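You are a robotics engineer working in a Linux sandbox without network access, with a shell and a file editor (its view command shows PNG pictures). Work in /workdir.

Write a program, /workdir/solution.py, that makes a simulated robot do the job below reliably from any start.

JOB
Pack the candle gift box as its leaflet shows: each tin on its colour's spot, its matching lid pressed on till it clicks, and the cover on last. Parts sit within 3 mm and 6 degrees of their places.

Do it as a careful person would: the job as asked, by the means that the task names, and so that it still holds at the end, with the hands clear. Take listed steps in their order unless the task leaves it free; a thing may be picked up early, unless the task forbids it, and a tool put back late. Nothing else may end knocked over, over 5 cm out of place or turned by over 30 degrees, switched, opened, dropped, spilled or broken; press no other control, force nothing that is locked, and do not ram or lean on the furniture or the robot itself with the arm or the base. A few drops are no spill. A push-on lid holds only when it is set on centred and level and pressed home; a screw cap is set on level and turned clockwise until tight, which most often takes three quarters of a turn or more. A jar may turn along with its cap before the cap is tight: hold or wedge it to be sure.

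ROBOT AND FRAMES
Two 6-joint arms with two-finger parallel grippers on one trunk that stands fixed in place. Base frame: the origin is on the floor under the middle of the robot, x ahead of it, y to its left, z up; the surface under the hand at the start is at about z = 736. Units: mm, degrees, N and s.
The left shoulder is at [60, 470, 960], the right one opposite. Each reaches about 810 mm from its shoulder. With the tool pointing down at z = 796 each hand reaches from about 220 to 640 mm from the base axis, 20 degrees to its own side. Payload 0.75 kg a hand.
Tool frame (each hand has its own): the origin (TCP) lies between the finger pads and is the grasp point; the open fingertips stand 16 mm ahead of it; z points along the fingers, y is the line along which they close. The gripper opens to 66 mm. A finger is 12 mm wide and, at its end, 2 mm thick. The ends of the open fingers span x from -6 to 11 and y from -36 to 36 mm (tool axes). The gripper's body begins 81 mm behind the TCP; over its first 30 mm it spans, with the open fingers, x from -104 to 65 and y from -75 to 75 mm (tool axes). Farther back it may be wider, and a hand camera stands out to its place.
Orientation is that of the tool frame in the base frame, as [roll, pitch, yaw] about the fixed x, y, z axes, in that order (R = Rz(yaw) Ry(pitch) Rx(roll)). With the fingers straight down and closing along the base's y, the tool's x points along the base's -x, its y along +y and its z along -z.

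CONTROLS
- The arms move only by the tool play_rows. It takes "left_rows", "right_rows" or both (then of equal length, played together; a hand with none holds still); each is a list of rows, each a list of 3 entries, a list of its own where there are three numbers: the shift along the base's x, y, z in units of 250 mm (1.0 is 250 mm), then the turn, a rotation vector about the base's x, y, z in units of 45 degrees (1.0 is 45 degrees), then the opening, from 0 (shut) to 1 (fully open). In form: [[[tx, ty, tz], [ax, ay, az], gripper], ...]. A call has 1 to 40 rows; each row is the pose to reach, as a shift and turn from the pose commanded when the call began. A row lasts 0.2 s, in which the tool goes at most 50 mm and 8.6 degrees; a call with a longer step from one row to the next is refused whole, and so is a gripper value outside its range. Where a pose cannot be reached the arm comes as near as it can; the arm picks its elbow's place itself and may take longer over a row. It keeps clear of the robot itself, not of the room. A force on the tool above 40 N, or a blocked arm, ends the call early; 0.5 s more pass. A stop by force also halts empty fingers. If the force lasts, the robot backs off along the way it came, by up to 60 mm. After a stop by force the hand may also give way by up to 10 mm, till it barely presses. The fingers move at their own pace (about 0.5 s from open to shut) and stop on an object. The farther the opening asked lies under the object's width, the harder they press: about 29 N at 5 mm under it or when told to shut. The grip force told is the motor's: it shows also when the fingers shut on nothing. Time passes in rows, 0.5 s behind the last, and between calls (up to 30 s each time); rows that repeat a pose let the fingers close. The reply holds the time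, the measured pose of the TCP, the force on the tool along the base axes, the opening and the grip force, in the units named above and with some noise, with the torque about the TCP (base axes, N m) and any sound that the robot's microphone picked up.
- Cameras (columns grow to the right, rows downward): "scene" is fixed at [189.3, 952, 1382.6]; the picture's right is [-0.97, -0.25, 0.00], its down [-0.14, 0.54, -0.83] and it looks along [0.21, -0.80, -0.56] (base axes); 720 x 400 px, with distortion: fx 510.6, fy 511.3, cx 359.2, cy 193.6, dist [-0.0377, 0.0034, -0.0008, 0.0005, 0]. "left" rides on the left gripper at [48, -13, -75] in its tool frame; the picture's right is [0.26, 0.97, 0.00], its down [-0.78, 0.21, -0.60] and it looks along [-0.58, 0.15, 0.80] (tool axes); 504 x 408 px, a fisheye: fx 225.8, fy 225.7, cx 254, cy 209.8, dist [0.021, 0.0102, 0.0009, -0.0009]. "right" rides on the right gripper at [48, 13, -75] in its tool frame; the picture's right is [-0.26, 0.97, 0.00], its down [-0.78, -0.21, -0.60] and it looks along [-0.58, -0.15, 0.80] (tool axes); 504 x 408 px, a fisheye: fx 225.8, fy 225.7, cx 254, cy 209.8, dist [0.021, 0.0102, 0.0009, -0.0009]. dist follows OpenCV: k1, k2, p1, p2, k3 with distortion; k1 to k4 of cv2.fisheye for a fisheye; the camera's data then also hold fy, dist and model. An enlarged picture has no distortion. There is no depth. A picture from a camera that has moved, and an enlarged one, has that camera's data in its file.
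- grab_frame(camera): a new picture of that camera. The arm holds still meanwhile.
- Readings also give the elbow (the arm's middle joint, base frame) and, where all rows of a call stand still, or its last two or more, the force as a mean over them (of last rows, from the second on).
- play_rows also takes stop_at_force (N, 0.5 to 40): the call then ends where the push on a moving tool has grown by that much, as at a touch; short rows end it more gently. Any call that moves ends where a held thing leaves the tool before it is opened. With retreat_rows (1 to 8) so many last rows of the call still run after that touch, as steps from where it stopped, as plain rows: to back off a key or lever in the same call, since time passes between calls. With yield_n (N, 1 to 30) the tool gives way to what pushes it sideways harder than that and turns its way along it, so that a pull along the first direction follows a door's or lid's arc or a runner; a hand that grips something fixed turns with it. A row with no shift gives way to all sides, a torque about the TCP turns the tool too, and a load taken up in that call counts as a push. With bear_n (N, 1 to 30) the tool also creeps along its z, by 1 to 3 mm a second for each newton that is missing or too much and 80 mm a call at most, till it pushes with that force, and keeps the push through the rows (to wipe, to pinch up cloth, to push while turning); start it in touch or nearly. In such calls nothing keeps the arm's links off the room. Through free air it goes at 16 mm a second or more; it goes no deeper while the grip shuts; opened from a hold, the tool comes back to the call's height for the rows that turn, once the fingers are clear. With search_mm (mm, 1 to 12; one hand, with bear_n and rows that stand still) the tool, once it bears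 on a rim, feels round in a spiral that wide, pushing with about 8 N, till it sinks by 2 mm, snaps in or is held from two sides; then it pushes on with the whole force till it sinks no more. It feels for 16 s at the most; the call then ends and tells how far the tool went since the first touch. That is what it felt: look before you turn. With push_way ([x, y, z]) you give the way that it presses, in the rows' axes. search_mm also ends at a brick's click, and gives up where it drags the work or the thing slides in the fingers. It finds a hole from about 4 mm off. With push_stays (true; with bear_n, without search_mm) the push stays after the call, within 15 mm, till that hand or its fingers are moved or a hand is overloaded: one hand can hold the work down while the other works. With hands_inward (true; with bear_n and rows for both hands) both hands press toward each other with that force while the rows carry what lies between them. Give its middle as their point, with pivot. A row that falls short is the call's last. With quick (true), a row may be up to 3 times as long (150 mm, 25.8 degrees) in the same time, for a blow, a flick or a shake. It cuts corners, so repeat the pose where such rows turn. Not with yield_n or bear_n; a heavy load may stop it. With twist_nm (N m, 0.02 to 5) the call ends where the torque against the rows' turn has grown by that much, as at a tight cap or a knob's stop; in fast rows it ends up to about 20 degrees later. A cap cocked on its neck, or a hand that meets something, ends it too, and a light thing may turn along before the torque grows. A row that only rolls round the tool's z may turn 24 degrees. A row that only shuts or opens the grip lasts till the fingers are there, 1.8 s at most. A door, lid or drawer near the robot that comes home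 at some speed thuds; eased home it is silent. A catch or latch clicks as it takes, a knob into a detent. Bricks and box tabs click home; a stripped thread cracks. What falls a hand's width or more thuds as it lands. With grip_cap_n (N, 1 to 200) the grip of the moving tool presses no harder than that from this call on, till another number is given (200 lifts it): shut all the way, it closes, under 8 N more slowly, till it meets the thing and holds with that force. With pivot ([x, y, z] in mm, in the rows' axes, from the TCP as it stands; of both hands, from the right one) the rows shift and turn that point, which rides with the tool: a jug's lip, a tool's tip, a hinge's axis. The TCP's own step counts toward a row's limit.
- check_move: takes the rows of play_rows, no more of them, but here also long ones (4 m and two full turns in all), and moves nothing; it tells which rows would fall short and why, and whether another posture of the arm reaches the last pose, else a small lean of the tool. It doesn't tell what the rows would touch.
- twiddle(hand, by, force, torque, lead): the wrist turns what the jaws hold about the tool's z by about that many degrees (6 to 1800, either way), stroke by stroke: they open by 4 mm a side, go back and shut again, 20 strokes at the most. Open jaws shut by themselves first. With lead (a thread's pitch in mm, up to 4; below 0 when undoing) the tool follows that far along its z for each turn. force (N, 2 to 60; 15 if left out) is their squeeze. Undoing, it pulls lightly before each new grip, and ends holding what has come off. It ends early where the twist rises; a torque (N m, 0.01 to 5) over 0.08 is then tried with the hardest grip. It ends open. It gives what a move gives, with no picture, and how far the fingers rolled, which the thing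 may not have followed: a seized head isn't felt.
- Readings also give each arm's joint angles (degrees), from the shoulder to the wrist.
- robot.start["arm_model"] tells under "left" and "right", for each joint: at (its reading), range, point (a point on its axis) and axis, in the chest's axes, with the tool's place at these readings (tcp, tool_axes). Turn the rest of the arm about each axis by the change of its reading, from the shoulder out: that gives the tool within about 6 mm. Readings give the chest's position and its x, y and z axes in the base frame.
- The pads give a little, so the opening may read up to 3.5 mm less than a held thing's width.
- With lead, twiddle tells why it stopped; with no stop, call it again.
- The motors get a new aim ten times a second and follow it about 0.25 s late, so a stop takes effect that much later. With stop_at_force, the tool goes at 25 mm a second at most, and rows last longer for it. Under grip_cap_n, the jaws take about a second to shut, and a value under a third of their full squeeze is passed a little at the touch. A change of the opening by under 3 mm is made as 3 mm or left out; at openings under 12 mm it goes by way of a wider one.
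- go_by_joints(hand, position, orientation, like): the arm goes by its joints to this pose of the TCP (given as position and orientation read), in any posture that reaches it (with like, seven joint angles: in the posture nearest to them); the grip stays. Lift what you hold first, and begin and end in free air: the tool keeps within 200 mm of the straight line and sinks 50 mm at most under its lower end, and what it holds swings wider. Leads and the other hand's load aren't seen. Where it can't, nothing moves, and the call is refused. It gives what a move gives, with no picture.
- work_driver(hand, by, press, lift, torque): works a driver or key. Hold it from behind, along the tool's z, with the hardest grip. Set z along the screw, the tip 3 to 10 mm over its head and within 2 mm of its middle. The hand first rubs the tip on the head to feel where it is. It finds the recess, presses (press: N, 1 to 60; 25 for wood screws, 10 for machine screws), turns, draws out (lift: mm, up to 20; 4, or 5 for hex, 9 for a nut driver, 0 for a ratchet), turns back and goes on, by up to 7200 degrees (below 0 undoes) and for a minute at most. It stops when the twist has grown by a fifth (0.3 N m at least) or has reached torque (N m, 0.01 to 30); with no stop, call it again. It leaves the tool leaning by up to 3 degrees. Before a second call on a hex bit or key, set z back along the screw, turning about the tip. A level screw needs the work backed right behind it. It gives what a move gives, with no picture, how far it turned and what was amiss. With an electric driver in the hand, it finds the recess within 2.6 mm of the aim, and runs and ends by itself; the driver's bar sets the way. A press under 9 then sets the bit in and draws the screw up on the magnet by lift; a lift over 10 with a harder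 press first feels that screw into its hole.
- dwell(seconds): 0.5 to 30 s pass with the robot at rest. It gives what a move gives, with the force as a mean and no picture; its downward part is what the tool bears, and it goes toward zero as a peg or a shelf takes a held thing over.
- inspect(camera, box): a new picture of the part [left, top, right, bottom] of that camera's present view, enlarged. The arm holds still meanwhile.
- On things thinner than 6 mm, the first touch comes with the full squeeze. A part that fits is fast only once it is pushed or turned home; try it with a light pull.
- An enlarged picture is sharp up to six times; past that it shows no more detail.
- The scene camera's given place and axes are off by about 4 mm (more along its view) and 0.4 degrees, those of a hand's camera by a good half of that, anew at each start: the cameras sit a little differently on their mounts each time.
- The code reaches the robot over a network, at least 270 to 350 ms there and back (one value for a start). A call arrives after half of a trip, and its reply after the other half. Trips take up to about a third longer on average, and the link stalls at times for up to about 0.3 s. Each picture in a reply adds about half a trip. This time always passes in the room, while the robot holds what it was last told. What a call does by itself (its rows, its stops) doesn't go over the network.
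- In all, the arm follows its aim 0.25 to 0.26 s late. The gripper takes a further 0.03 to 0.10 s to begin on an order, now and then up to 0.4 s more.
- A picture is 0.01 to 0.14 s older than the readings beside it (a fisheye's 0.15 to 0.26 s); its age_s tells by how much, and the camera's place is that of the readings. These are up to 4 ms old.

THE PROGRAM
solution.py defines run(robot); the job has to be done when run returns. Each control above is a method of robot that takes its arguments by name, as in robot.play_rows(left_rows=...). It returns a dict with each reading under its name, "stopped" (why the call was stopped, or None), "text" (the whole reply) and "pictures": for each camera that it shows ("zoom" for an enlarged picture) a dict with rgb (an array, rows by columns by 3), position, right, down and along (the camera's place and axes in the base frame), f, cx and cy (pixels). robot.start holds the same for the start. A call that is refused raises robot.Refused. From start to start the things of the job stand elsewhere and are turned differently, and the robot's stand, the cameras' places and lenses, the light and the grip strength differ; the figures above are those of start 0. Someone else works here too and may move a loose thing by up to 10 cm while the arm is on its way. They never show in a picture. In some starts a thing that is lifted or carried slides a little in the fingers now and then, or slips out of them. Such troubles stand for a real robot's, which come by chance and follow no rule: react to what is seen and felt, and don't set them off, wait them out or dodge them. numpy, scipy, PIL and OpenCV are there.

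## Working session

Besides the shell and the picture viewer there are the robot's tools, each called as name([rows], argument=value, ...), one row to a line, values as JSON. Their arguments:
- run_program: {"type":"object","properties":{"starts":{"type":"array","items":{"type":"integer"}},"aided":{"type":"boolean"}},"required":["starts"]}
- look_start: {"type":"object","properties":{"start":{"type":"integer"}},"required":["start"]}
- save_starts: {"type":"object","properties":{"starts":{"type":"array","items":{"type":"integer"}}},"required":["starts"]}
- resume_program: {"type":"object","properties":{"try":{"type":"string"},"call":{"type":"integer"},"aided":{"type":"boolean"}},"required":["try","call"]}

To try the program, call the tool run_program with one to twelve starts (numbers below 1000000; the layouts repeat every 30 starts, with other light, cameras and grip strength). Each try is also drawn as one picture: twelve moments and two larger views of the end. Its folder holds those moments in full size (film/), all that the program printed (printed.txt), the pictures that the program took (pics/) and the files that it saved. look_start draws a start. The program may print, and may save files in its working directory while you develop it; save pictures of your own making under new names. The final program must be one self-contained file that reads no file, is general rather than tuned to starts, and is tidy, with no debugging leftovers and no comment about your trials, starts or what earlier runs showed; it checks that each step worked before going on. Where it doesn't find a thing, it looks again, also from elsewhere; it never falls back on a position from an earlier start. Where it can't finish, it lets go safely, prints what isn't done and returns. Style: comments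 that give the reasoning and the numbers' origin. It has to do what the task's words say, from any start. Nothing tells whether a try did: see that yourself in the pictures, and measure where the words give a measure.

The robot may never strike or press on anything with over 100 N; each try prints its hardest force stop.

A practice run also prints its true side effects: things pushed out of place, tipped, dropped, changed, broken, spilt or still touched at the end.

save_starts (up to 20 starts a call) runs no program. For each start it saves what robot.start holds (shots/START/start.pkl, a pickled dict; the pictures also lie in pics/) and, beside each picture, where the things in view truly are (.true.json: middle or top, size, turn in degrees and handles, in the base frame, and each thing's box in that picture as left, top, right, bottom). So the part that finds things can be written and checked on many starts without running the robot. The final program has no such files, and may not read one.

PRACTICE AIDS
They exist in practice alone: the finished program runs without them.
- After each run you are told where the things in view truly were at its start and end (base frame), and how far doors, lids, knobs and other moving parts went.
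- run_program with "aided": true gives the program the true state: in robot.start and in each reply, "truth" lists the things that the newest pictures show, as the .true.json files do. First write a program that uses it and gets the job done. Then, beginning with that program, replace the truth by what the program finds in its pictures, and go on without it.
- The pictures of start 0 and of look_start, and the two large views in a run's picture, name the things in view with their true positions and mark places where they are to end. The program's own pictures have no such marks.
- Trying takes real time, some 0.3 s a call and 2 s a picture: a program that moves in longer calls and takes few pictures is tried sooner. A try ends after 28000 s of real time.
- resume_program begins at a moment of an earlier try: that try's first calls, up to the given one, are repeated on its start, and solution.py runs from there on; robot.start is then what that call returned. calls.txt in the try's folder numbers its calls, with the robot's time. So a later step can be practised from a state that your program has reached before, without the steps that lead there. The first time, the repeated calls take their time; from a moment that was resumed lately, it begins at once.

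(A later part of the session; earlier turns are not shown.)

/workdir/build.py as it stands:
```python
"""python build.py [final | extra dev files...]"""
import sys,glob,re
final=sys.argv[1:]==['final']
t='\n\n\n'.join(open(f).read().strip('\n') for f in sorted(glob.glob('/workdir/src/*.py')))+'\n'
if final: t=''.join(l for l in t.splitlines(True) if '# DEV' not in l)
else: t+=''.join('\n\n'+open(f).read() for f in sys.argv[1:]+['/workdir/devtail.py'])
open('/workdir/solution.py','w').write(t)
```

```bash
cd /workdir && wc -l src/*.py devtail.py build.py && cat src/00_head.py src/10_geom.py src/20_solids.py
```

```text
    16 src/00_head.py
   113 src/10_geom.py
    96 src/20_solids.py
   178 src/30_things.py
   267 src/40_world.py
   301 src/50_arm.py
   171 src/60_sight.py
   229 src/65_scene.py
   176 src/70_plan.py
   295 src/80_job.py
   164 src/90_run.py
    70 devtail.py
     7 build.py
  2083 total
"""Pack the candle gift box."""
import itertools
from typing import NamedTuple

import cv2
import numpy as np
from numpy import degrees, radians
from numpy.linalg import inv, norm
from scipy.linalg import block_diag
from scipy.spatial import ConvexHull
from scipy.spatial.transform import Rotation

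HANDS = ("left", "right")
UP = np.array([0.0, 0.0, 1.0])


# ---------------------------------------------------------------- poses
# A pose is a 4 x 4 matrix in mm; a twist is [shift in mm, rotation vector].

def rot(vector):
    return cv2.Rodrigues(np.asarray(vector, float))[0]


def rotvec(matrix):
    return Rotation.from_matrix(matrix).as_rotvec()


def pose(position=(0, 0, 0), matrix=None):
    T = np.eye(4)
    T[:3, 3] = position
    if matrix is not None:
        T[:3, :3] = matrix
    return T


def flat(x, y, z=0.0, yaw=0.0):
    """A level pose; yaw in degrees."""
    return pose((x, y, z), rot(UP * radians(yaw)))


def yaw_of(T):
    return degrees(np.arctan2(T[1, 0], T[0, 0]))


def tilt_of(T):
    return degrees(np.arccos(np.clip(T[2, 2], -1, 1)))


def wrap(angle, period=360):
    return (angle + period / 2) % period - period / 2


def apply(T, points):
    return np.asarray(points, float) @ T[:3, :3].T + T[:3, 3]


def raised(T, height):
    return pose(UP * height) @ T


def twist_to(A, B):
    """The twist, in base axes, that takes pose A to pose B."""
    return np.r_[B[:3, 3] - A[:3, 3], rotvec(B[:3, :3] @ A[:3, :3].T)]


def twisted(T, twist):
    return pose(T[:3, 3] + twist[:3], rot(twist[3:]) @ T[:3, :3])


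def unit(v):
    return v / (norm(v, axis=-1, keepdims=True) + 1e-12)


def squared_up(matrix):
    """The rotation nearest to a matrix that was given with few digits."""
    u, _, v = np.linalg.svd(matrix)
    return u @ v


# ---------------------------------------------------------------- pictures

class Picture:
    """A hand camera's picture, fisheye or enlarged."""

    def __init__(self, arm, data):
        self.arm = arm
        self.postures = {}      # the joint angles of both arms at the time
        self.rgb = np.asarray(data["rgb"], np.float32)
        self.focal = np.array([data["f"], data.get("fy", data["f"])], float)
        self.centre = np.array([data["cx"], data["cy"]], float)
        self.k = data["dist"] if data.get("model") == "fisheye" else None
        axes = np.c_[data["right"], data["down"], data["along"]]
        self.read = pose(data["position"], squared_up(axes))

    def _stretch(self, angle):
        a, k = angle * angle, self.k
        return 1 + a * (k[0] + a * (k[1] + a * (k[2] + a * k[3])))

    def project(self, points):
        """Pixels of points given in the camera's frame."""
        side = norm(points[..., :2], axis=-1) + 1e-9
        # Beyond 1.45 rad nothing is in view, and the lens formula folds back.
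        angle = np.minimum(np.arctan2(side, points[..., 2]), 1.45)
        radius = np.tan(angle) if self.k is None else angle * self._stretch(angle)
        return self.centre + self.focal * points[..., :2] * (radius / side)[..., None]

    def rays(self, pixels):
        xy = (pixels - self.centre) / self.focal
        radius = norm(xy, axis=-1, keepdims=True) + 1e-9
        angle = np.arctan(radius)
        if self.k is not None:
            for _ in range(6):
                angle = np.minimum(radius / self._stretch(angle), 1.6)
        return np.concatenate([xy * np.sin(angle) / radius, np.cos(angle)], -1)

    def shows(self, pixels):
        """Whether pixels lie in the frame and in the fisheye's lit circle."""
        size = np.array(self.rgb.shape[1::-1])
        inside = ((pixels > 2) & (pixels < size - 3)).all(-1)
        if self.k is not None:
            inside &= norm(pixels - size / 2, axis=-1) < size[0] / 2 - 10
        return inside

    def colours(self, pixels):
        """Colours at a two-dimensional array of pixels."""
        return cv2.remap(self.rgb, pixels.astype(np.float32), None, cv2.INTER_LINEAR,
                         borderMode=cv2.BORDER_REPLICATE)


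# ---------------------------------------------------------------- solids
# Things are modelled from convex solids, so that both their edges and the
# colours on either side of an edge can be foretold for any view.

# Colours of faces that look upward, read from the hand cameras' pictures. The
# fourth number tells how far the brightness can be trusted: bare metal mirrors.
PAINT = {
    "orange": (235, 125, 45, 1), "blue": (55, 105, 195, 1), "green": (65, 155, 80, 1),
    "yellow": (228, 188, 50, 1), "pink": (228, 140, 178, 1), "purple": (125, 72, 178, 1),
    "table": (135, 138, 142, 1), "teal": (44, 82, 82, 1), "cream": (215, 208, 190, 1),
    "card": (178, 146, 100, 1), "wood": (178, 122, 72, 1), "gold": (205, 172, 72, 1),
    "brown": (140, 86, 76, 1), "paper": (215, 207, 188, 1), "metal": (215, 218, 222, 0.3),
    "finger": (48, 46, 45, 1), "groove": (95, 62, 36, 1), "sheet": (250, 248, 244, 1),
    "shade": (42, 44, 42, 1), "blind": (0, 0, 0, 0),
}
EDGE_STEP = 2.5  # mm between the points tried along an edge


class Hull:
    """The convex hull of some corners."""

    def __init__(self, corners, paint):
        self.corners, self.name, self.paint = np.asarray(corners, float), paint, PAINT[paint]
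        hull = ConvexHull(self.corners)
        self.planes = np.unique(hull.equations.round(6), axis=0)
        pairs = {tuple(sorted(set(hull.simplices[i]) & set(hull.simplices[j])))
                 for i, near in enumerate(hull.neighbors) for j in near
                 if hull.equations[i, :3] @ hull.equations[j, :3] < 0.97}
        points, ways = [], []
        for a, b in self.corners[sorted(pairs)]:
            n = max(1, int(norm(b - a) / EDGE_STEP + 0.37))
            points.append(a + (b - a) * ((np.arange(n) + 0.5) / n)[:, None])
            ways.append(np.tile(unit(b - a), (n, 1)))
        self.points, self.ways = np.vstack(points), np.vstack(ways)

    def edges(self, eye):
        return self.points, self.ways

    def distance(self, points):
        """How far outside the points are at the least."""
        return (points @ self.planes[:, :3].T + self.planes[:, 3]).max(1)

    def hit(self, eye, rays):
        """Distance along each ray (inf for a miss) and the normal there."""
        slope = rays @ self.planes[:, :3].T
        slope[slope == 0] = 1e-12
        t = -(self.planes[:, :3] @ eye + self.planes[:, 3]) / slope
        entries = np.where(slope < 0, t, -np.inf)
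        enter, leave = entries.max(1), np.where(slope > 0, t, np.inf).min(1)
        return (np.where((enter < leave) & (enter > 0), enter, np.inf),
                self.planes[entries.argmax(1), :3])


def block(xs, ys, zs, paint):
    return Hull(list(itertools.product(xs, ys, zs)), paint)


class Drum:
    """An upright cylinder."""

    def __init__(self, radius, zs, paint, at=(0, 0)):
        self.radius, self.zs, self.at = radius, zs, np.r_[at, 0.0]
        self.name, self.paint = paint, PAINT[paint]
        a = np.linspace(0, 2 * np.pi, 56, endpoint=False)
        ring = np.c_[np.cos(a), np.sin(a), 0 * a]
        self.corners = np.vstack([self.at + radius * ring + UP * z for z in zs])
        self.ways = np.tile(np.cross(UP, ring), (2, 1))

    def edges(self, eye):
        """The two rims, and the two lines where the side turns out of view."""
        x, y, _ = eye - self.at
        half = np.arccos(min(1.0, self.radius / (np.hypot(x, y) + 1e-9)))
        heights = np.linspace(*self.zs, 6)[1:-1]
        sides = [self.at + (self.radius * np.cos(a), self.radius * np.sin(a), z)
                 for a in np.arctan2(y, x) + np.array([-half, half]) for z in heights]
        return np.vstack([self.corners, sides]), np.vstack([self.ways, [UP] * len(sides)])

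    def distance(self, points):
        z = points[:, 2]
        return np.maximum(norm(points[:, :2] - self.at[:2], axis=1) - self.radius,
                          np.maximum(self.zs[0] - z, z - self.zs[1]))

    def hit(self, eye, rays):
        o = eye - self.at
        a = rays[:, 0] ** 2 + rays[:, 1] ** 2 + 1e-12
        b = rays[:, :2] @ o[:2]
        square = b * b - a * (o[:2] @ o[:2] - self.radius ** 2)
        root = np.sqrt(np.maximum(square, 0))
        low, high = ((z - o[2]) / (rays[:, 2] + 1e-12) for z in self.zs)
        wall, cap = (-b - root) / a, np.minimum(low, high)
        enter, leave = np.maximum(wall, cap), np.minimum((root - b) / a, np.maximum(low, high))
        normal = np.where((cap > wall)[:, None], -np.sign(rays[:, 2:]) * UP,
                          (o + rays * wall[:, None]) * (1, 1, 0) / self.radius)
        return np.where((square > 0) & (enter < leave) & (enter > 0), enter, np.inf), normal
```

```bash
cd /workdir && cat src/30_things.py src/40_world.py
```

```text
# ---------------------------------------------------------------- the kit
# Sizes were measured by fitting these models to close pictures of the parts.
# Each thing's frame lies in the middle of its foot, x along its length, z up.

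TABLE_Z = 738.0  # the given 736 mm, give or take the stand; refined by the cameras

# The box: x points to the matchbox pocket. Its walls are 3 mm thick.
BOX_HALF, BOX_RIM, BOX_FLOOR = (105.8, 62.2), 32.6, 3.2
WELL_X, WELL_Y, POCKET_X = (-103.0, 75.9), 59.3, (78.9, 103.0)
WELL_MIDDLE, PITCH, SPOT_RADIUS = -13.5, 60.5, 16.8
# The colours in the leaflet's order, and where their spots are printed.
COLOURS = ("orange", "blue", "green", "yellow", "pink", "purple")
SPOTS = {colour: (WELL_MIDDLE + PITCH * (1 - i % 3), PITCH * (i // 3 - 0.5))
         for i, colour in enumerate(COLOURS)}
CROSSINGS = (WELL_MIDDLE + PITCH / 2, WELL_MIDDLE - PITCH / 2)

LONG_HALF, SHORT_HALF, DIVIDER_HEIGHT = 88.5, 58.4, 27.9
RACK_SLOTS, RACK_FLOOR = (36.0, 0.0, -36.0), 5.0
TIN_RADIUS, TIN_SHOULDER, TIN_TOP, NECK_RADIUS = 26.0, 31.0, 41.6, 24.0
LID_RADIUS, LID_HEIGHT, LID_SEAT = 26.3, 13.9, 29.7
MATCHBOX_HALF, MATCHBOX_HEIGHT = (54.9, 9.8), 42.0
COVER_HALF, COVER_TOP, BOW_TOP, COVER_SEAT = (110.6, 67.0), 34.8, 57.0, 15.2
SHEET_HALF, SHEET_LENGTH, SHEET_LEAN = 211.0, 300.0, radians(30.5)


def both(half):
    return -half, half


def box_solids():
    (x, y), walls = BOX_HALF, (0, BOX_RIM)
    solids = [block(both(x), (s * WELL_Y, s * y), walls, "teal") for s in (-1, 1)]
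    solids += [block(xs, both(WELL_Y), walls, "teal")
               for xs in ((-x, WELL_X[0]), (WELL_X[1], POCKET_X[0]), (POCKET_X[1], x))]
    solids += [block(WELL_X, both(WELL_Y), (0, BOX_FLOOR), "cream"),
               block(POCKET_X, both(WELL_Y), (0, BOX_FLOOR), "teal")]
    solids += [Drum(SPOT_RADIUS, (2, BOX_FLOOR + 0.02), c, SPOTS[c]) for c in COLOURS]
    # Pairs of ribs, 3.8 mm apart and bevelled at the top, guide the dividers' ends.
    for s in (-1, 1):
        rib = [(s * 1.9, BOX_FLOOR), (s * 4.9, BOX_FLOOR), (s * 4.9, 30.1), (s * 1.9, 28.5)]
        for wall, inward in zip(WELL_X, (4.1, -4.1)):
            solids.append(Hull([(wall + d, u, z) for d in (0, inward) for u, z in rib], "teal"))
        for at, side in itertools.product(CROSSINGS, (-1, 1)):
            solids.append(Hull([(at + u, side * (WELL_Y - d), z)
                                for d in (0, 4.1) for u, z in rib], "teal"))
    return solids


def shade_solid(x, y, half_x, half_y):
    """The dark round a packed part, where no edge of the box shows any more."""
    solid = block((x - half_x, x + half_x), (y - half_y, y + half_y), (0, 22), "shade")
    solid.points, solid.ways = solid.points[:0], solid.ways[:0]
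    return solid


def divider_solids(half, notches, web):
    """A 3 mm card; at each notch only the web's heights are left."""
    ends = [-half] + [at + d for at in notches for d in both(2.0)] + [half]
    solids = [block(ends[i:i + 2], both(1.4), (0, DIVIDER_HEIGHT), "card")
              for i in range(0, len(ends), 2)]
    return solids + [block((at - 2, at + 2), both(1.4), web, "card") for at in notches]


def rack_solids():
    grooves = [block(both(half + 3), (y - 2.8, y + 2.8), (11, 12.22), "groove")
               for half, y in zip((LONG_HALF, SHORT_HALF, SHORT_HALF), RACK_SLOTS)]
    return [block(both(100), both(48), (0, 12.2), "wood")] + grooves


def tin_solids(colour):
    """Body, neck, label and wax."""
    return [Drum(TIN_RADIUS - 0.05, (0, TIN_SHOULDER), "metal"),
            Drum(NECK_RADIUS, (TIN_SHOULDER, TIN_TOP - 0.5), "metal"),
            Drum(TIN_RADIUS, (4.2, 26.2), colour),
            Drum(21.8, (TIN_TOP - 0.1, TIN_TOP), colour)]


def lid_solids(colour, z=0.0):
    return [Drum(LID_RADIUS, (z, z + LID_HEIGHT), colour)]


def matchbox_solids():
    xs, ys, top = both(MATCHBOX_HALF[0]), both(MATCHBOX_HALF[1]), MATCHBOX_HEIGHT
    return [block(xs, ys, (0, top - 0.05), "paper"), block(xs, ys, (top - 0.05, top), "brown")]


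def cover_solids():
    """Shell, two ribbons, and the bow, whose folds are not modelled."""
    (x, y), ribbon = COVER_HALF, both(9.2)
    return [block(both(x), both(y), (0, COVER_TOP), "teal"),
            block(both(x + 0.1), ribbon, (0, COVER_TOP + 0.1), "gold"),
            block(ribbon, both(y + 0.1), (0, COVER_TOP + 0.1), "gold"),
            block(both(31), both(10.5), (COVER_TOP, BOW_TOP + 1), "blind")]


def on_sheet(x, up, proud=0.0):
    """A point of the leaflet, which leans back from its foot."""
    s, c = np.sin(SHEET_LEAN), np.cos(SHEET_LEAN)
    return x, up * s - proud * c, up * c + proud * s


def leaflet_solids():
    """The sheet and its boldest drawing, the shut box from above."""
    def patch(xs, ups, proud, paint):
        return Hull([on_sheet(*p) for p in itertools.product(xs, ups, (-2, proud))], paint)
    return [patch(both(SHEET_HALF), (0, SHEET_LENGTH), 0, "sheet"),
            patch((46, 160), (10.4, 79.3), 0.05, "teal"),
            patch((46, 160), (40.1, 49.6), 0.1, "gold"),
            patch((98.3, 107.7), (10.4, 79.3), 0.1, "gold")]


def finger_solids(side):
    """A finger, y counted outward from its pad: the exact tip, and the rest roughly."""
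    tip = [(x, y, 15.7) for x in (-0.3, 9.6) for y in (0, 1.8)]
    tip += [(18, 0, -25), (18.1, 18.3, -25), (-14.1, 3.6, -25), (-14.1, 18.3, -25)]
    rest = [(x, y, z) for z, xs, ys in ((-14, (-13, 16.5), (-0.3, 14)), (-40, (-36, 27), (-0.5, 23)),
                                        (-54, (-36, 27), (-1, 23)), (-82, (-26, 20), (-1, 24)))
            for x in xs for y in ys]
    mirror = np.array([1, side, 1])
    knuckle = list(itertools.product((-10, 24), (15, 35), (-60, -38)))
    return [Hull(tip * mirror, "finger"), Hull(rest * mirror, "blind"), Hull(knuckle * mirror, "blind")]


# The gripper's rail, its motor, and the bracket that stands out at its back (tool axes).
PALM = (((-26, 22), (-76, 76), (-108, -81)), ((-30, 25), (-28, 28), (-215, -108)),
        ((-106, -30), (-24, 24), (-160, -100)))

# Ranges of hue (degrees), saturation and value by which a paint is searched for.
HUES = {
    "orange": (10, 36, 0.5, 1, 0.4, 1), "yellow": (39, 64, 0.42, 1, 0.4, 1),
    "green": (100, 152, 0.28, 1, 0.25, 1), "blue": (200, 234, 0.48, 1, 0.25, 1),
    "purple": (250, 293, 0.28, 1, 0.2, 1), "pink": (297, 356, 0.15, 0.65, 0.45, 1),
    "teal": (150, 206, 0.22, 1, 0.08, 0.6), "gold": (36, 64, 0.35, 1, 0.35, 1),
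    "wood": (16, 43, 0.33, 0.8, 0.25, 1), "brown": (-14, 22, 0.24, 0.62, 0.25, 0.85),
    "white": (0, 360, 0, 0.26, 0.5, 1), "card": (22, 48, 0.25, 0.62, 0.25, 1),
}


def grid(xs, ys, z):
    return np.array([(x, y, z) for x in xs for y in ys], float)


def ring(radius, z, n=10):
    a = np.linspace(0, 2 * np.pi, n, endpoint=False)
    return np.c_[radius * np.cos(a), radius * np.sin(a), np.full(n, z)]


def outline(x, y, z):
    return np.vstack([grid(np.linspace(-x, x, 7)[1:-1], both(y), z),
                      grid(both(x), np.linspace(-y, y, 5)[1:-1], z)])


def probes(body):
    """How a thing is recognised: groups of (paint, 1 if there or -1 if not, points)."""
    kind, colour = body.kind, body.colour
    if colour:
        top, radius = body.high[2], body.solids[-1].radius
        return [(colour, 1, ring(radius - 5, top)), (colour, 1, ring(9, top, 5)),
                (colour, -1, ring(radius + 5, top, 14))]
    if kind == "box":
        spots = [(c, 1, ring(9, top, 4) + (*SPOTS[c], 0)) for c, top in body.tops.items()]
        return 2 * [("teal", 1, outline(104, 61, BOX_RIM - 6))] + spots
    if kind == "cover":
        return [("teal", 1, grid((-100, -60, -20, 20, 60, 100), (-58, -22, 22, 58), COVER_TOP)),
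                ("gold", 1, grid((-100, -75, -50, 50, 75, 100), both(4), COVER_TOP)),
                ("gold", 1, grid(both(4), (-58, -40, -25, 25, 40, 58), COVER_TOP))]
    if kind == "rack":
        return [("wood", 1, outline(94, 42, 12)), ("wood", -1, outline(107, 55, 12)),
                ("wood", 1, grid((-60, 0, 60), both(18), 12))]
    if kind == "matchbox":
        return [("brown", 1, grid(np.linspace(-49, 49, 7), both(4), MATCHBOX_HEIGHT))] * 2 + [
            ("brown", -1, outline(61, 16, MATCHBOX_HEIGHT))]
    return [("teal", 1, np.array([on_sheet(x, u) for x in (54, 88, 118, 152) for u in (22, 68)])),
            ("gold", 1, np.array([on_sheet(x, 45) for x in (56, 80, 126, 150)]
                                 + [on_sheet(103, u) for u in (22, 68)])),
            ("white", 1, np.array([on_sheet(x, u) for x in (20, 36, 170, 186) for u in (22, 68)]))]


# ---------------------------------------------------------------- the estimate

def spread(x, y, z, rx, ry, rz):
    """Standard deviations of a pose, in mm and degrees."""
    return np.r_[x, y, z, radians([rx, ry, rz])]


class Body:
    """A rigid thing whose pose, in its parent's frame, is being estimated."""

    def __init__(self, name, solids, parent, local):
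        self.name, self.parent, self.local = name, parent, local
        self.known = True
        self.worth = 40             # edge points
        self.play = np.zeros(6)     # how it may shift on its parent, unnoticed
        self.astray = False         # not where it was last seen, and not yet found again
        self.shape(solids)

    def shape(self, solids):
        self.solids = solids
        if solids:
            self.corners = np.vstack([s.corners for s in solids])
            self.low, self.high = self.corners.min(0), self.corners.max(0)
            self.middle = (self.low + self.high) / 2
            self.bounds = block(*zip(self.low, self.high), "blind")

    @property
    def pose(self):
        return self.local if self.parent is None else self.parent.pose @ self.local

    def lineage(self):
        return [self] + (self.parent.lineage() if self.parent else [])

    def sensitivity(self, points, pulls):
        """How far points move along pulls (both in base axes) for each unknown."""
        T = self.pose
        return np.c_[pulls @ T[:3, :3], np.cross(points - T[:3, 3], pulls) @ T[:3, :3]]

    def correct(self, change):
        self.local = self.local @ pose(change[:3], rot(change[3:]))


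PROFILE_STEP = 0.8                                  # px
PROFILE = (np.arange(10) - 4.5) * PROFILE_STEP      # across an edge
WINDOW = np.exp(-0.5 * (PROFILE / 2.4) ** 2)
WINDOW /= WINDOW.sum()
BLUR = np.exp(-0.5 * ((PROFILE[:, None] - PROFILE) / 0.85) ** 2)
BLUR /= BLUR.sum(1, keepdims=True)
# Brightness and two colour differences. Colour weighs more: shadows keep it.
FEATURES = np.array([[1 / 3, 1 / 3, 1 / 3], [1.1, -1.1, 0], [0.55, 0.55, -1.1]], np.float32).T
# What the model of an arm leaves unexplained in any one picture, from trial fits.
SLOP = spread(0.35, 0.35, 0.35, 0.07, 0.07, 0.07)


class World:
    """One Kalman filter over the arms' errors and the poses of all things."""

    def __init__(self):
        self.cov = np.zeros((0, 0))
        self.nodes = []
        self.shifted = 0.0      # the sum of all corrections
        self.slop = SLOP
        self.table = self.add("table", [], None, flat(0, 0, TABLE_Z), spread(0, 0, 9, 0, 0, 0))

    def enrol(self, node, deviations):
        n = len(self.cov)
        self.cov = np.pad(self.cov, (0, len(deviations)))
        node.index = np.arange(n, len(self.cov))
        self.loosen(node, deviations)
        self.nodes.append(node)
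        return node

    def add(self, name, solids, parent, local, deviations):
        return self.enrol(Body(name, solids, parent, local), deviations)

    def loosen(self, node, deviations):
        self.cov[node.index, node.index] += np.square(deviations)

    def put(self, body, parent, deviations, local=None):
        """Start a body's estimate afresh, under a new parent."""
        body.local = inv(parent.pose) @ body.pose if local is None else local
        body.parent, body.known, body.astray, body.play = parent, True, False, deviations
        self.cov[body.index, :] = self.cov[:, body.index] = 0
        self.loosen(body, deviations)

    def snapshot(self):
        return self.cov.copy(), [dict(vars(node)) for node in self.nodes]

    def restore(self, snapshot):
        self.cov = snapshot[0].copy()
        for node, fields in zip(self.nodes, snapshot[1]):
            vars(node).update(fields)

    def bodies(self):
        return [n for n in self.nodes if n.solids and all(each.known for each in n.lineage())]

    def cast(self, eye, rays, bodies=None):
        """Distance and paint of what each ray meets first."""
        depth = (self.table.local[2, 3] - eye[2]) / np.minimum(rays[:, 2], -1e-3)
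        paint = np.tile(np.array(PAINT["table"], float), (len(rays), 1))
        for body in self.bodies() if bodies is None else bodies:
            T = body.pose
            origin, ways = apply(inv(T), eye), rays @ T[:3, :3]
            near = np.flatnonzero(body.bounds.hit(origin, ways)[0] < depth)
            if not len(near):
                continue
            ways = ways[near]
            for solid in body.solids:
                t, normal = solid.hit(origin, ways)
                first = t < depth[near]
                met = near[first]
                depth[met], paint[met] = t[first], solid.paint
                # Upright faces are about 0.65 times as bright as level ones.
                paint[met, :3] *= (0.65 + 0.35 * np.maximum(normal[first] @ T[2, :3], 0))[:, None]
        return depth, paint

    def foretell(self, picture, camera):
        """The edge points that should show, each with the colours across it."""
        eye, to_camera = camera[:3, 3], inv(camera)
        bodies = self.bodies()
        points, ways, owner = [], [], []
        for i, body in enumerate(bodies):
            T = body.pose
            origin = apply(inv(T), eye)
            for solid in body.solids:
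                p, w = solid.edges(origin)
                points.append(apply(T, p))
                ways.append(w @ T[:3, :3].T)
                owner.append(np.full(len(p), i))
        points, ways, owner = np.vstack(points), np.vstack(ways), np.concatenate(owner)
        pixels = picture.project(apply(to_camera, points))
        keep = np.flatnonzero(picture.shows(pixels))
        distance = norm(points[keep] - eye, axis=1)
        keep = keep[self.cast(eye, unit(points[keep] - eye))[0] > distance - 0.4]
        along = picture.project(apply(to_camera, points[keep] + 0.1 * ways[keep])) - pixels[keep]
        across = unit(along)[:, ::-1] * (1, -1)
        # One point for each 4 px square and direction is all that a picture can tell apart.
        sector = np.arctan2(across[:, 1], across[:, 0]) % np.pi // (np.pi / 3)
        cell = np.c_[pixels[keep] // 4, sector] @ (1, 1000, 1000000)
        order = np.random.default_rng(0).permutation(len(keep))
        once = order[np.unique(cell[order], return_index=True)[1]]
        keep, across = keep[once], across[once]
        line = pixels[keep, None] + across[:, None] * PROFILE[:, None]
        paint = self.cast(eye, picture.rays(line).reshape(-1, 3) @ camera[:3, :3].T)[1]
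        paint = paint.reshape(len(keep), len(PROFILE), 4)
        trust = paint[..., 3].min(1)
        gain = np.c_[trust, np.ones((len(keep), 2))][:, None]
        look = paint[..., :3] @ FEATURES
        look /= (look[..., 0] @ WINDOW + 15)[:, None, None]
        half = len(PROFILE) // 2
        good = (trust > 0) & (norm(((look[:, half] - look[:, half - 1]) * gain[:, 0]), axis=1) > 0.2)
        keep = keep[good]
        return dict(number=keep, points=points[keep], pixels=pixels[keep], across=across[good],
                    look=BLUR @ look[good], gain=gain[good],
                    owners={b: owner[keep] == i for i, b in enumerate(bodies)
                            if (owner[keep] == i).any()})

    @staticmethod
    def match(picture, edges, reach):
        """For each edge point, its four best matches within reach: offsets (px), scores."""
        steps, width = int(reach / PROFILE_STEP) + 1, len(PROFILE)
        places = (np.arange(2 * steps + width) - steps - (width - 1) / 2) * PROFILE_STEP
        across = edges["across"][:, None]
        line = edges["pixels"][:, None] + across * places[:, None]
        along = across[..., ::-1] * (1, -1)
        seen = sum(picture.colours(line + along * s) for s in (-1, 0, 1)) / 3 @ FEATURES
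        band = np.zeros((2 * steps + 1, len(places)), np.float32)
        for i in range(len(band)):
            band[i, i:i + width] = WINDOW
        mean = band @ seen
        level = mean[..., 0] + 15
        power = (np.maximum(band @ seen ** 2 - mean ** 2, 0) * edges["gain"] ** 2).sum(2) / level ** 2
        tint = WINDOW @ edges["look"]
        shape = (edges["look"] - tint[:, None]) * edges["gain"]
        size = np.sqrt((shape ** 2).sum(2) @ WINDOW)[:, None]
        kernel = (shape * edges["gain"] * WINDOW[:, None]).astype(np.float32)
        product = sum(seen[:, i:i + len(band)] @ kernel[:, i, :, None] for i in range(width))[..., 0]
        likeness = np.maximum(product, 0) / level / size / np.sqrt(power + (0.22 * size) ** 2)
        off_colour = norm(mean[..., 1:] / level[..., None] - tint[:, None, 1:], axis=2)
        allowed = 0.16 + 0.3 * norm(tint[:, 1:], axis=1, keepdims=True)
        score = likeness ** 4 * np.exp(-0.5 * (off_colour / allowed) ** 2)
        score *= picture.shows(line[:, width // 2:width // 2 + len(band)])
        # The edge lies where the plain correlation peaks; a parabola gives the fraction.
        a, b, c = product[:, :-2], product[:, 1:-1], product[:, 2:]
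        score = score[:, 1:-1] * ((b > a) & (b >= c))
        offset = np.arange(1 - steps, steps) + np.clip(
            0.5 * (c - a) / np.maximum(2 * b - a - c, 1e-9), -0.5, 0.5)
        best = np.argsort(-score, 1)[:, :4]
        return (np.take_along_axis(offset, best, 1) * PROFILE_STEP,
                np.take_along_axis(score, best, 1))

    def jacobian(self, picture, lens, edges):
        """Pixels that each edge point moves across its edge, for each unknown."""
        camera, points = lens.pose, edges["points"]
        local = apply(inv(camera), points)
        pulls = np.stack([((picture.project(local + 0.01 * e) - edges["pixels"])
                           * edges["across"]).sum(1) / 0.01 for e in np.eye(3)], 1)
        pulls = pulls @ camera[:3, :3].T
        J = np.zeros((len(points), len(self.cov)))
        for body, own in edges["owners"].items():
            for node in body.lineage():
                J[np.ix_(own, node.index)] += node.sensitivity(points[own], pulls[own])
        for node in lens.lineage():
            J[:, node.index] -= node.sensitivity(points, pulls)
        return J

    def shift(self, change):
        self.shifted = self.shifted + change
        for node in self.nodes:
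            node.correct(change[node.index])

    def linearise(self, picture, slop, root, widest):
        """A picture's edges, their matches, and how the whitened unknowns move them."""
        arm = picture.arm
        for each, q in picture.postures.items():
            each.q = q
        arm.tool.local = twisted(np.eye(4), slop * self.slop)
        edges = self.foretell(picture, arm.lens.pose)
        J = self.jacobian(picture, arm.lens, edges)
        edges["J"] = np.c_[J @ root, J[:, arm.tool.index] * self.slop]
        edges["widths"] = np.clip(1.2 * norm(edges["J"], axis=1), 1.0, widest)
        edges["offsets"], edges["scores"] = self.match(picture, edges, 2 * edges["widths"].max() + 2)
        # Points of one body share their errors, so a body counts for so many at most.
        edges["share"] = np.ones(len(J))
        for body, own in edges["owners"].items():
            edges["share"][own] = min(1.0, body.worth / own.sum())
        return edges

    def observe(self, pictures, rounds=(14, 4, 2, 2), start=None):
        """Fit the estimate to pictures, matching edges within so many px in each round.

        start is how far the unknowns already are from the mean that goes with the
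        covariance. Gives (points foretold, share found) for each body in the last picture.
        """
        values, vectors = np.linalg.eigh(self.cov)
        root = (vectors * np.sqrt(np.maximum(values, 0)))[:, values > 1e-11]
        n = root.shape[1]
        state = np.zeros(n + 6 * len(pictures))
        if start is not None:
            state[:n] = np.linalg.pinv(root) @ start
        for widest in rounds:
            views = [self.linearise(picture, slop, root, widest)
                     for picture, slop in zip(pictures, state[n:].reshape(-1, 6))]
            J = np.c_[np.vstack([v["J"][:, :n] for v in views]), block_diag(*(v["J"][:, n:] for v in views))]
            offsets, scores, widths, share = (np.concatenate([v[key] for v in views])
                                              for key in ("offsets", "scores", "widths", "share"))
            step = np.zeros_like(state)
            # Matches are weighed by their nearness, ever more narrowly.
            while widths.max() > 0.4:
                miss = offsets - (J @ step)[:, None]
                vote = scores * np.exp(-0.5 * (miss / np.maximum(widths, 0.7)[:, None]) ** 2)
                total = vote.sum(1) + 1e-12
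                weight = share * total / (total + 0.25) / np.maximum(0.5, 0.6 * widths) ** 2
                information = np.eye(len(state)) + J.T @ (J * weight[:, None])
                step = np.linalg.solve(information,
                                       J.T @ (weight * (vote * offsets).sum(1) / total) - state)
                widths = widths * 0.8
            state += step
            self.shift(root @ step[:n])
            if np.abs(J @ step).max() < 2.5:
                break
        pictures[-1].arm.tool.local = twisted(np.eye(4), state[-6:] * self.slop)
        self.cov = root @ inv(information)[:n, :n] @ root.T
        miss = offsets - (J @ step)[:, None]
        found = ((np.abs(miss) < 1.1) & (scores > 0.2)).any(1)[-len(views[-1]["J"]):]
        self.last = (views[-1], offsets[-len(found):], scores[-len(found):], miss[-len(found):], found)  # DEV
        return {b: (int(own.sum()), found[own].mean()) for b, own in views[-1]["owners"].items()}
```

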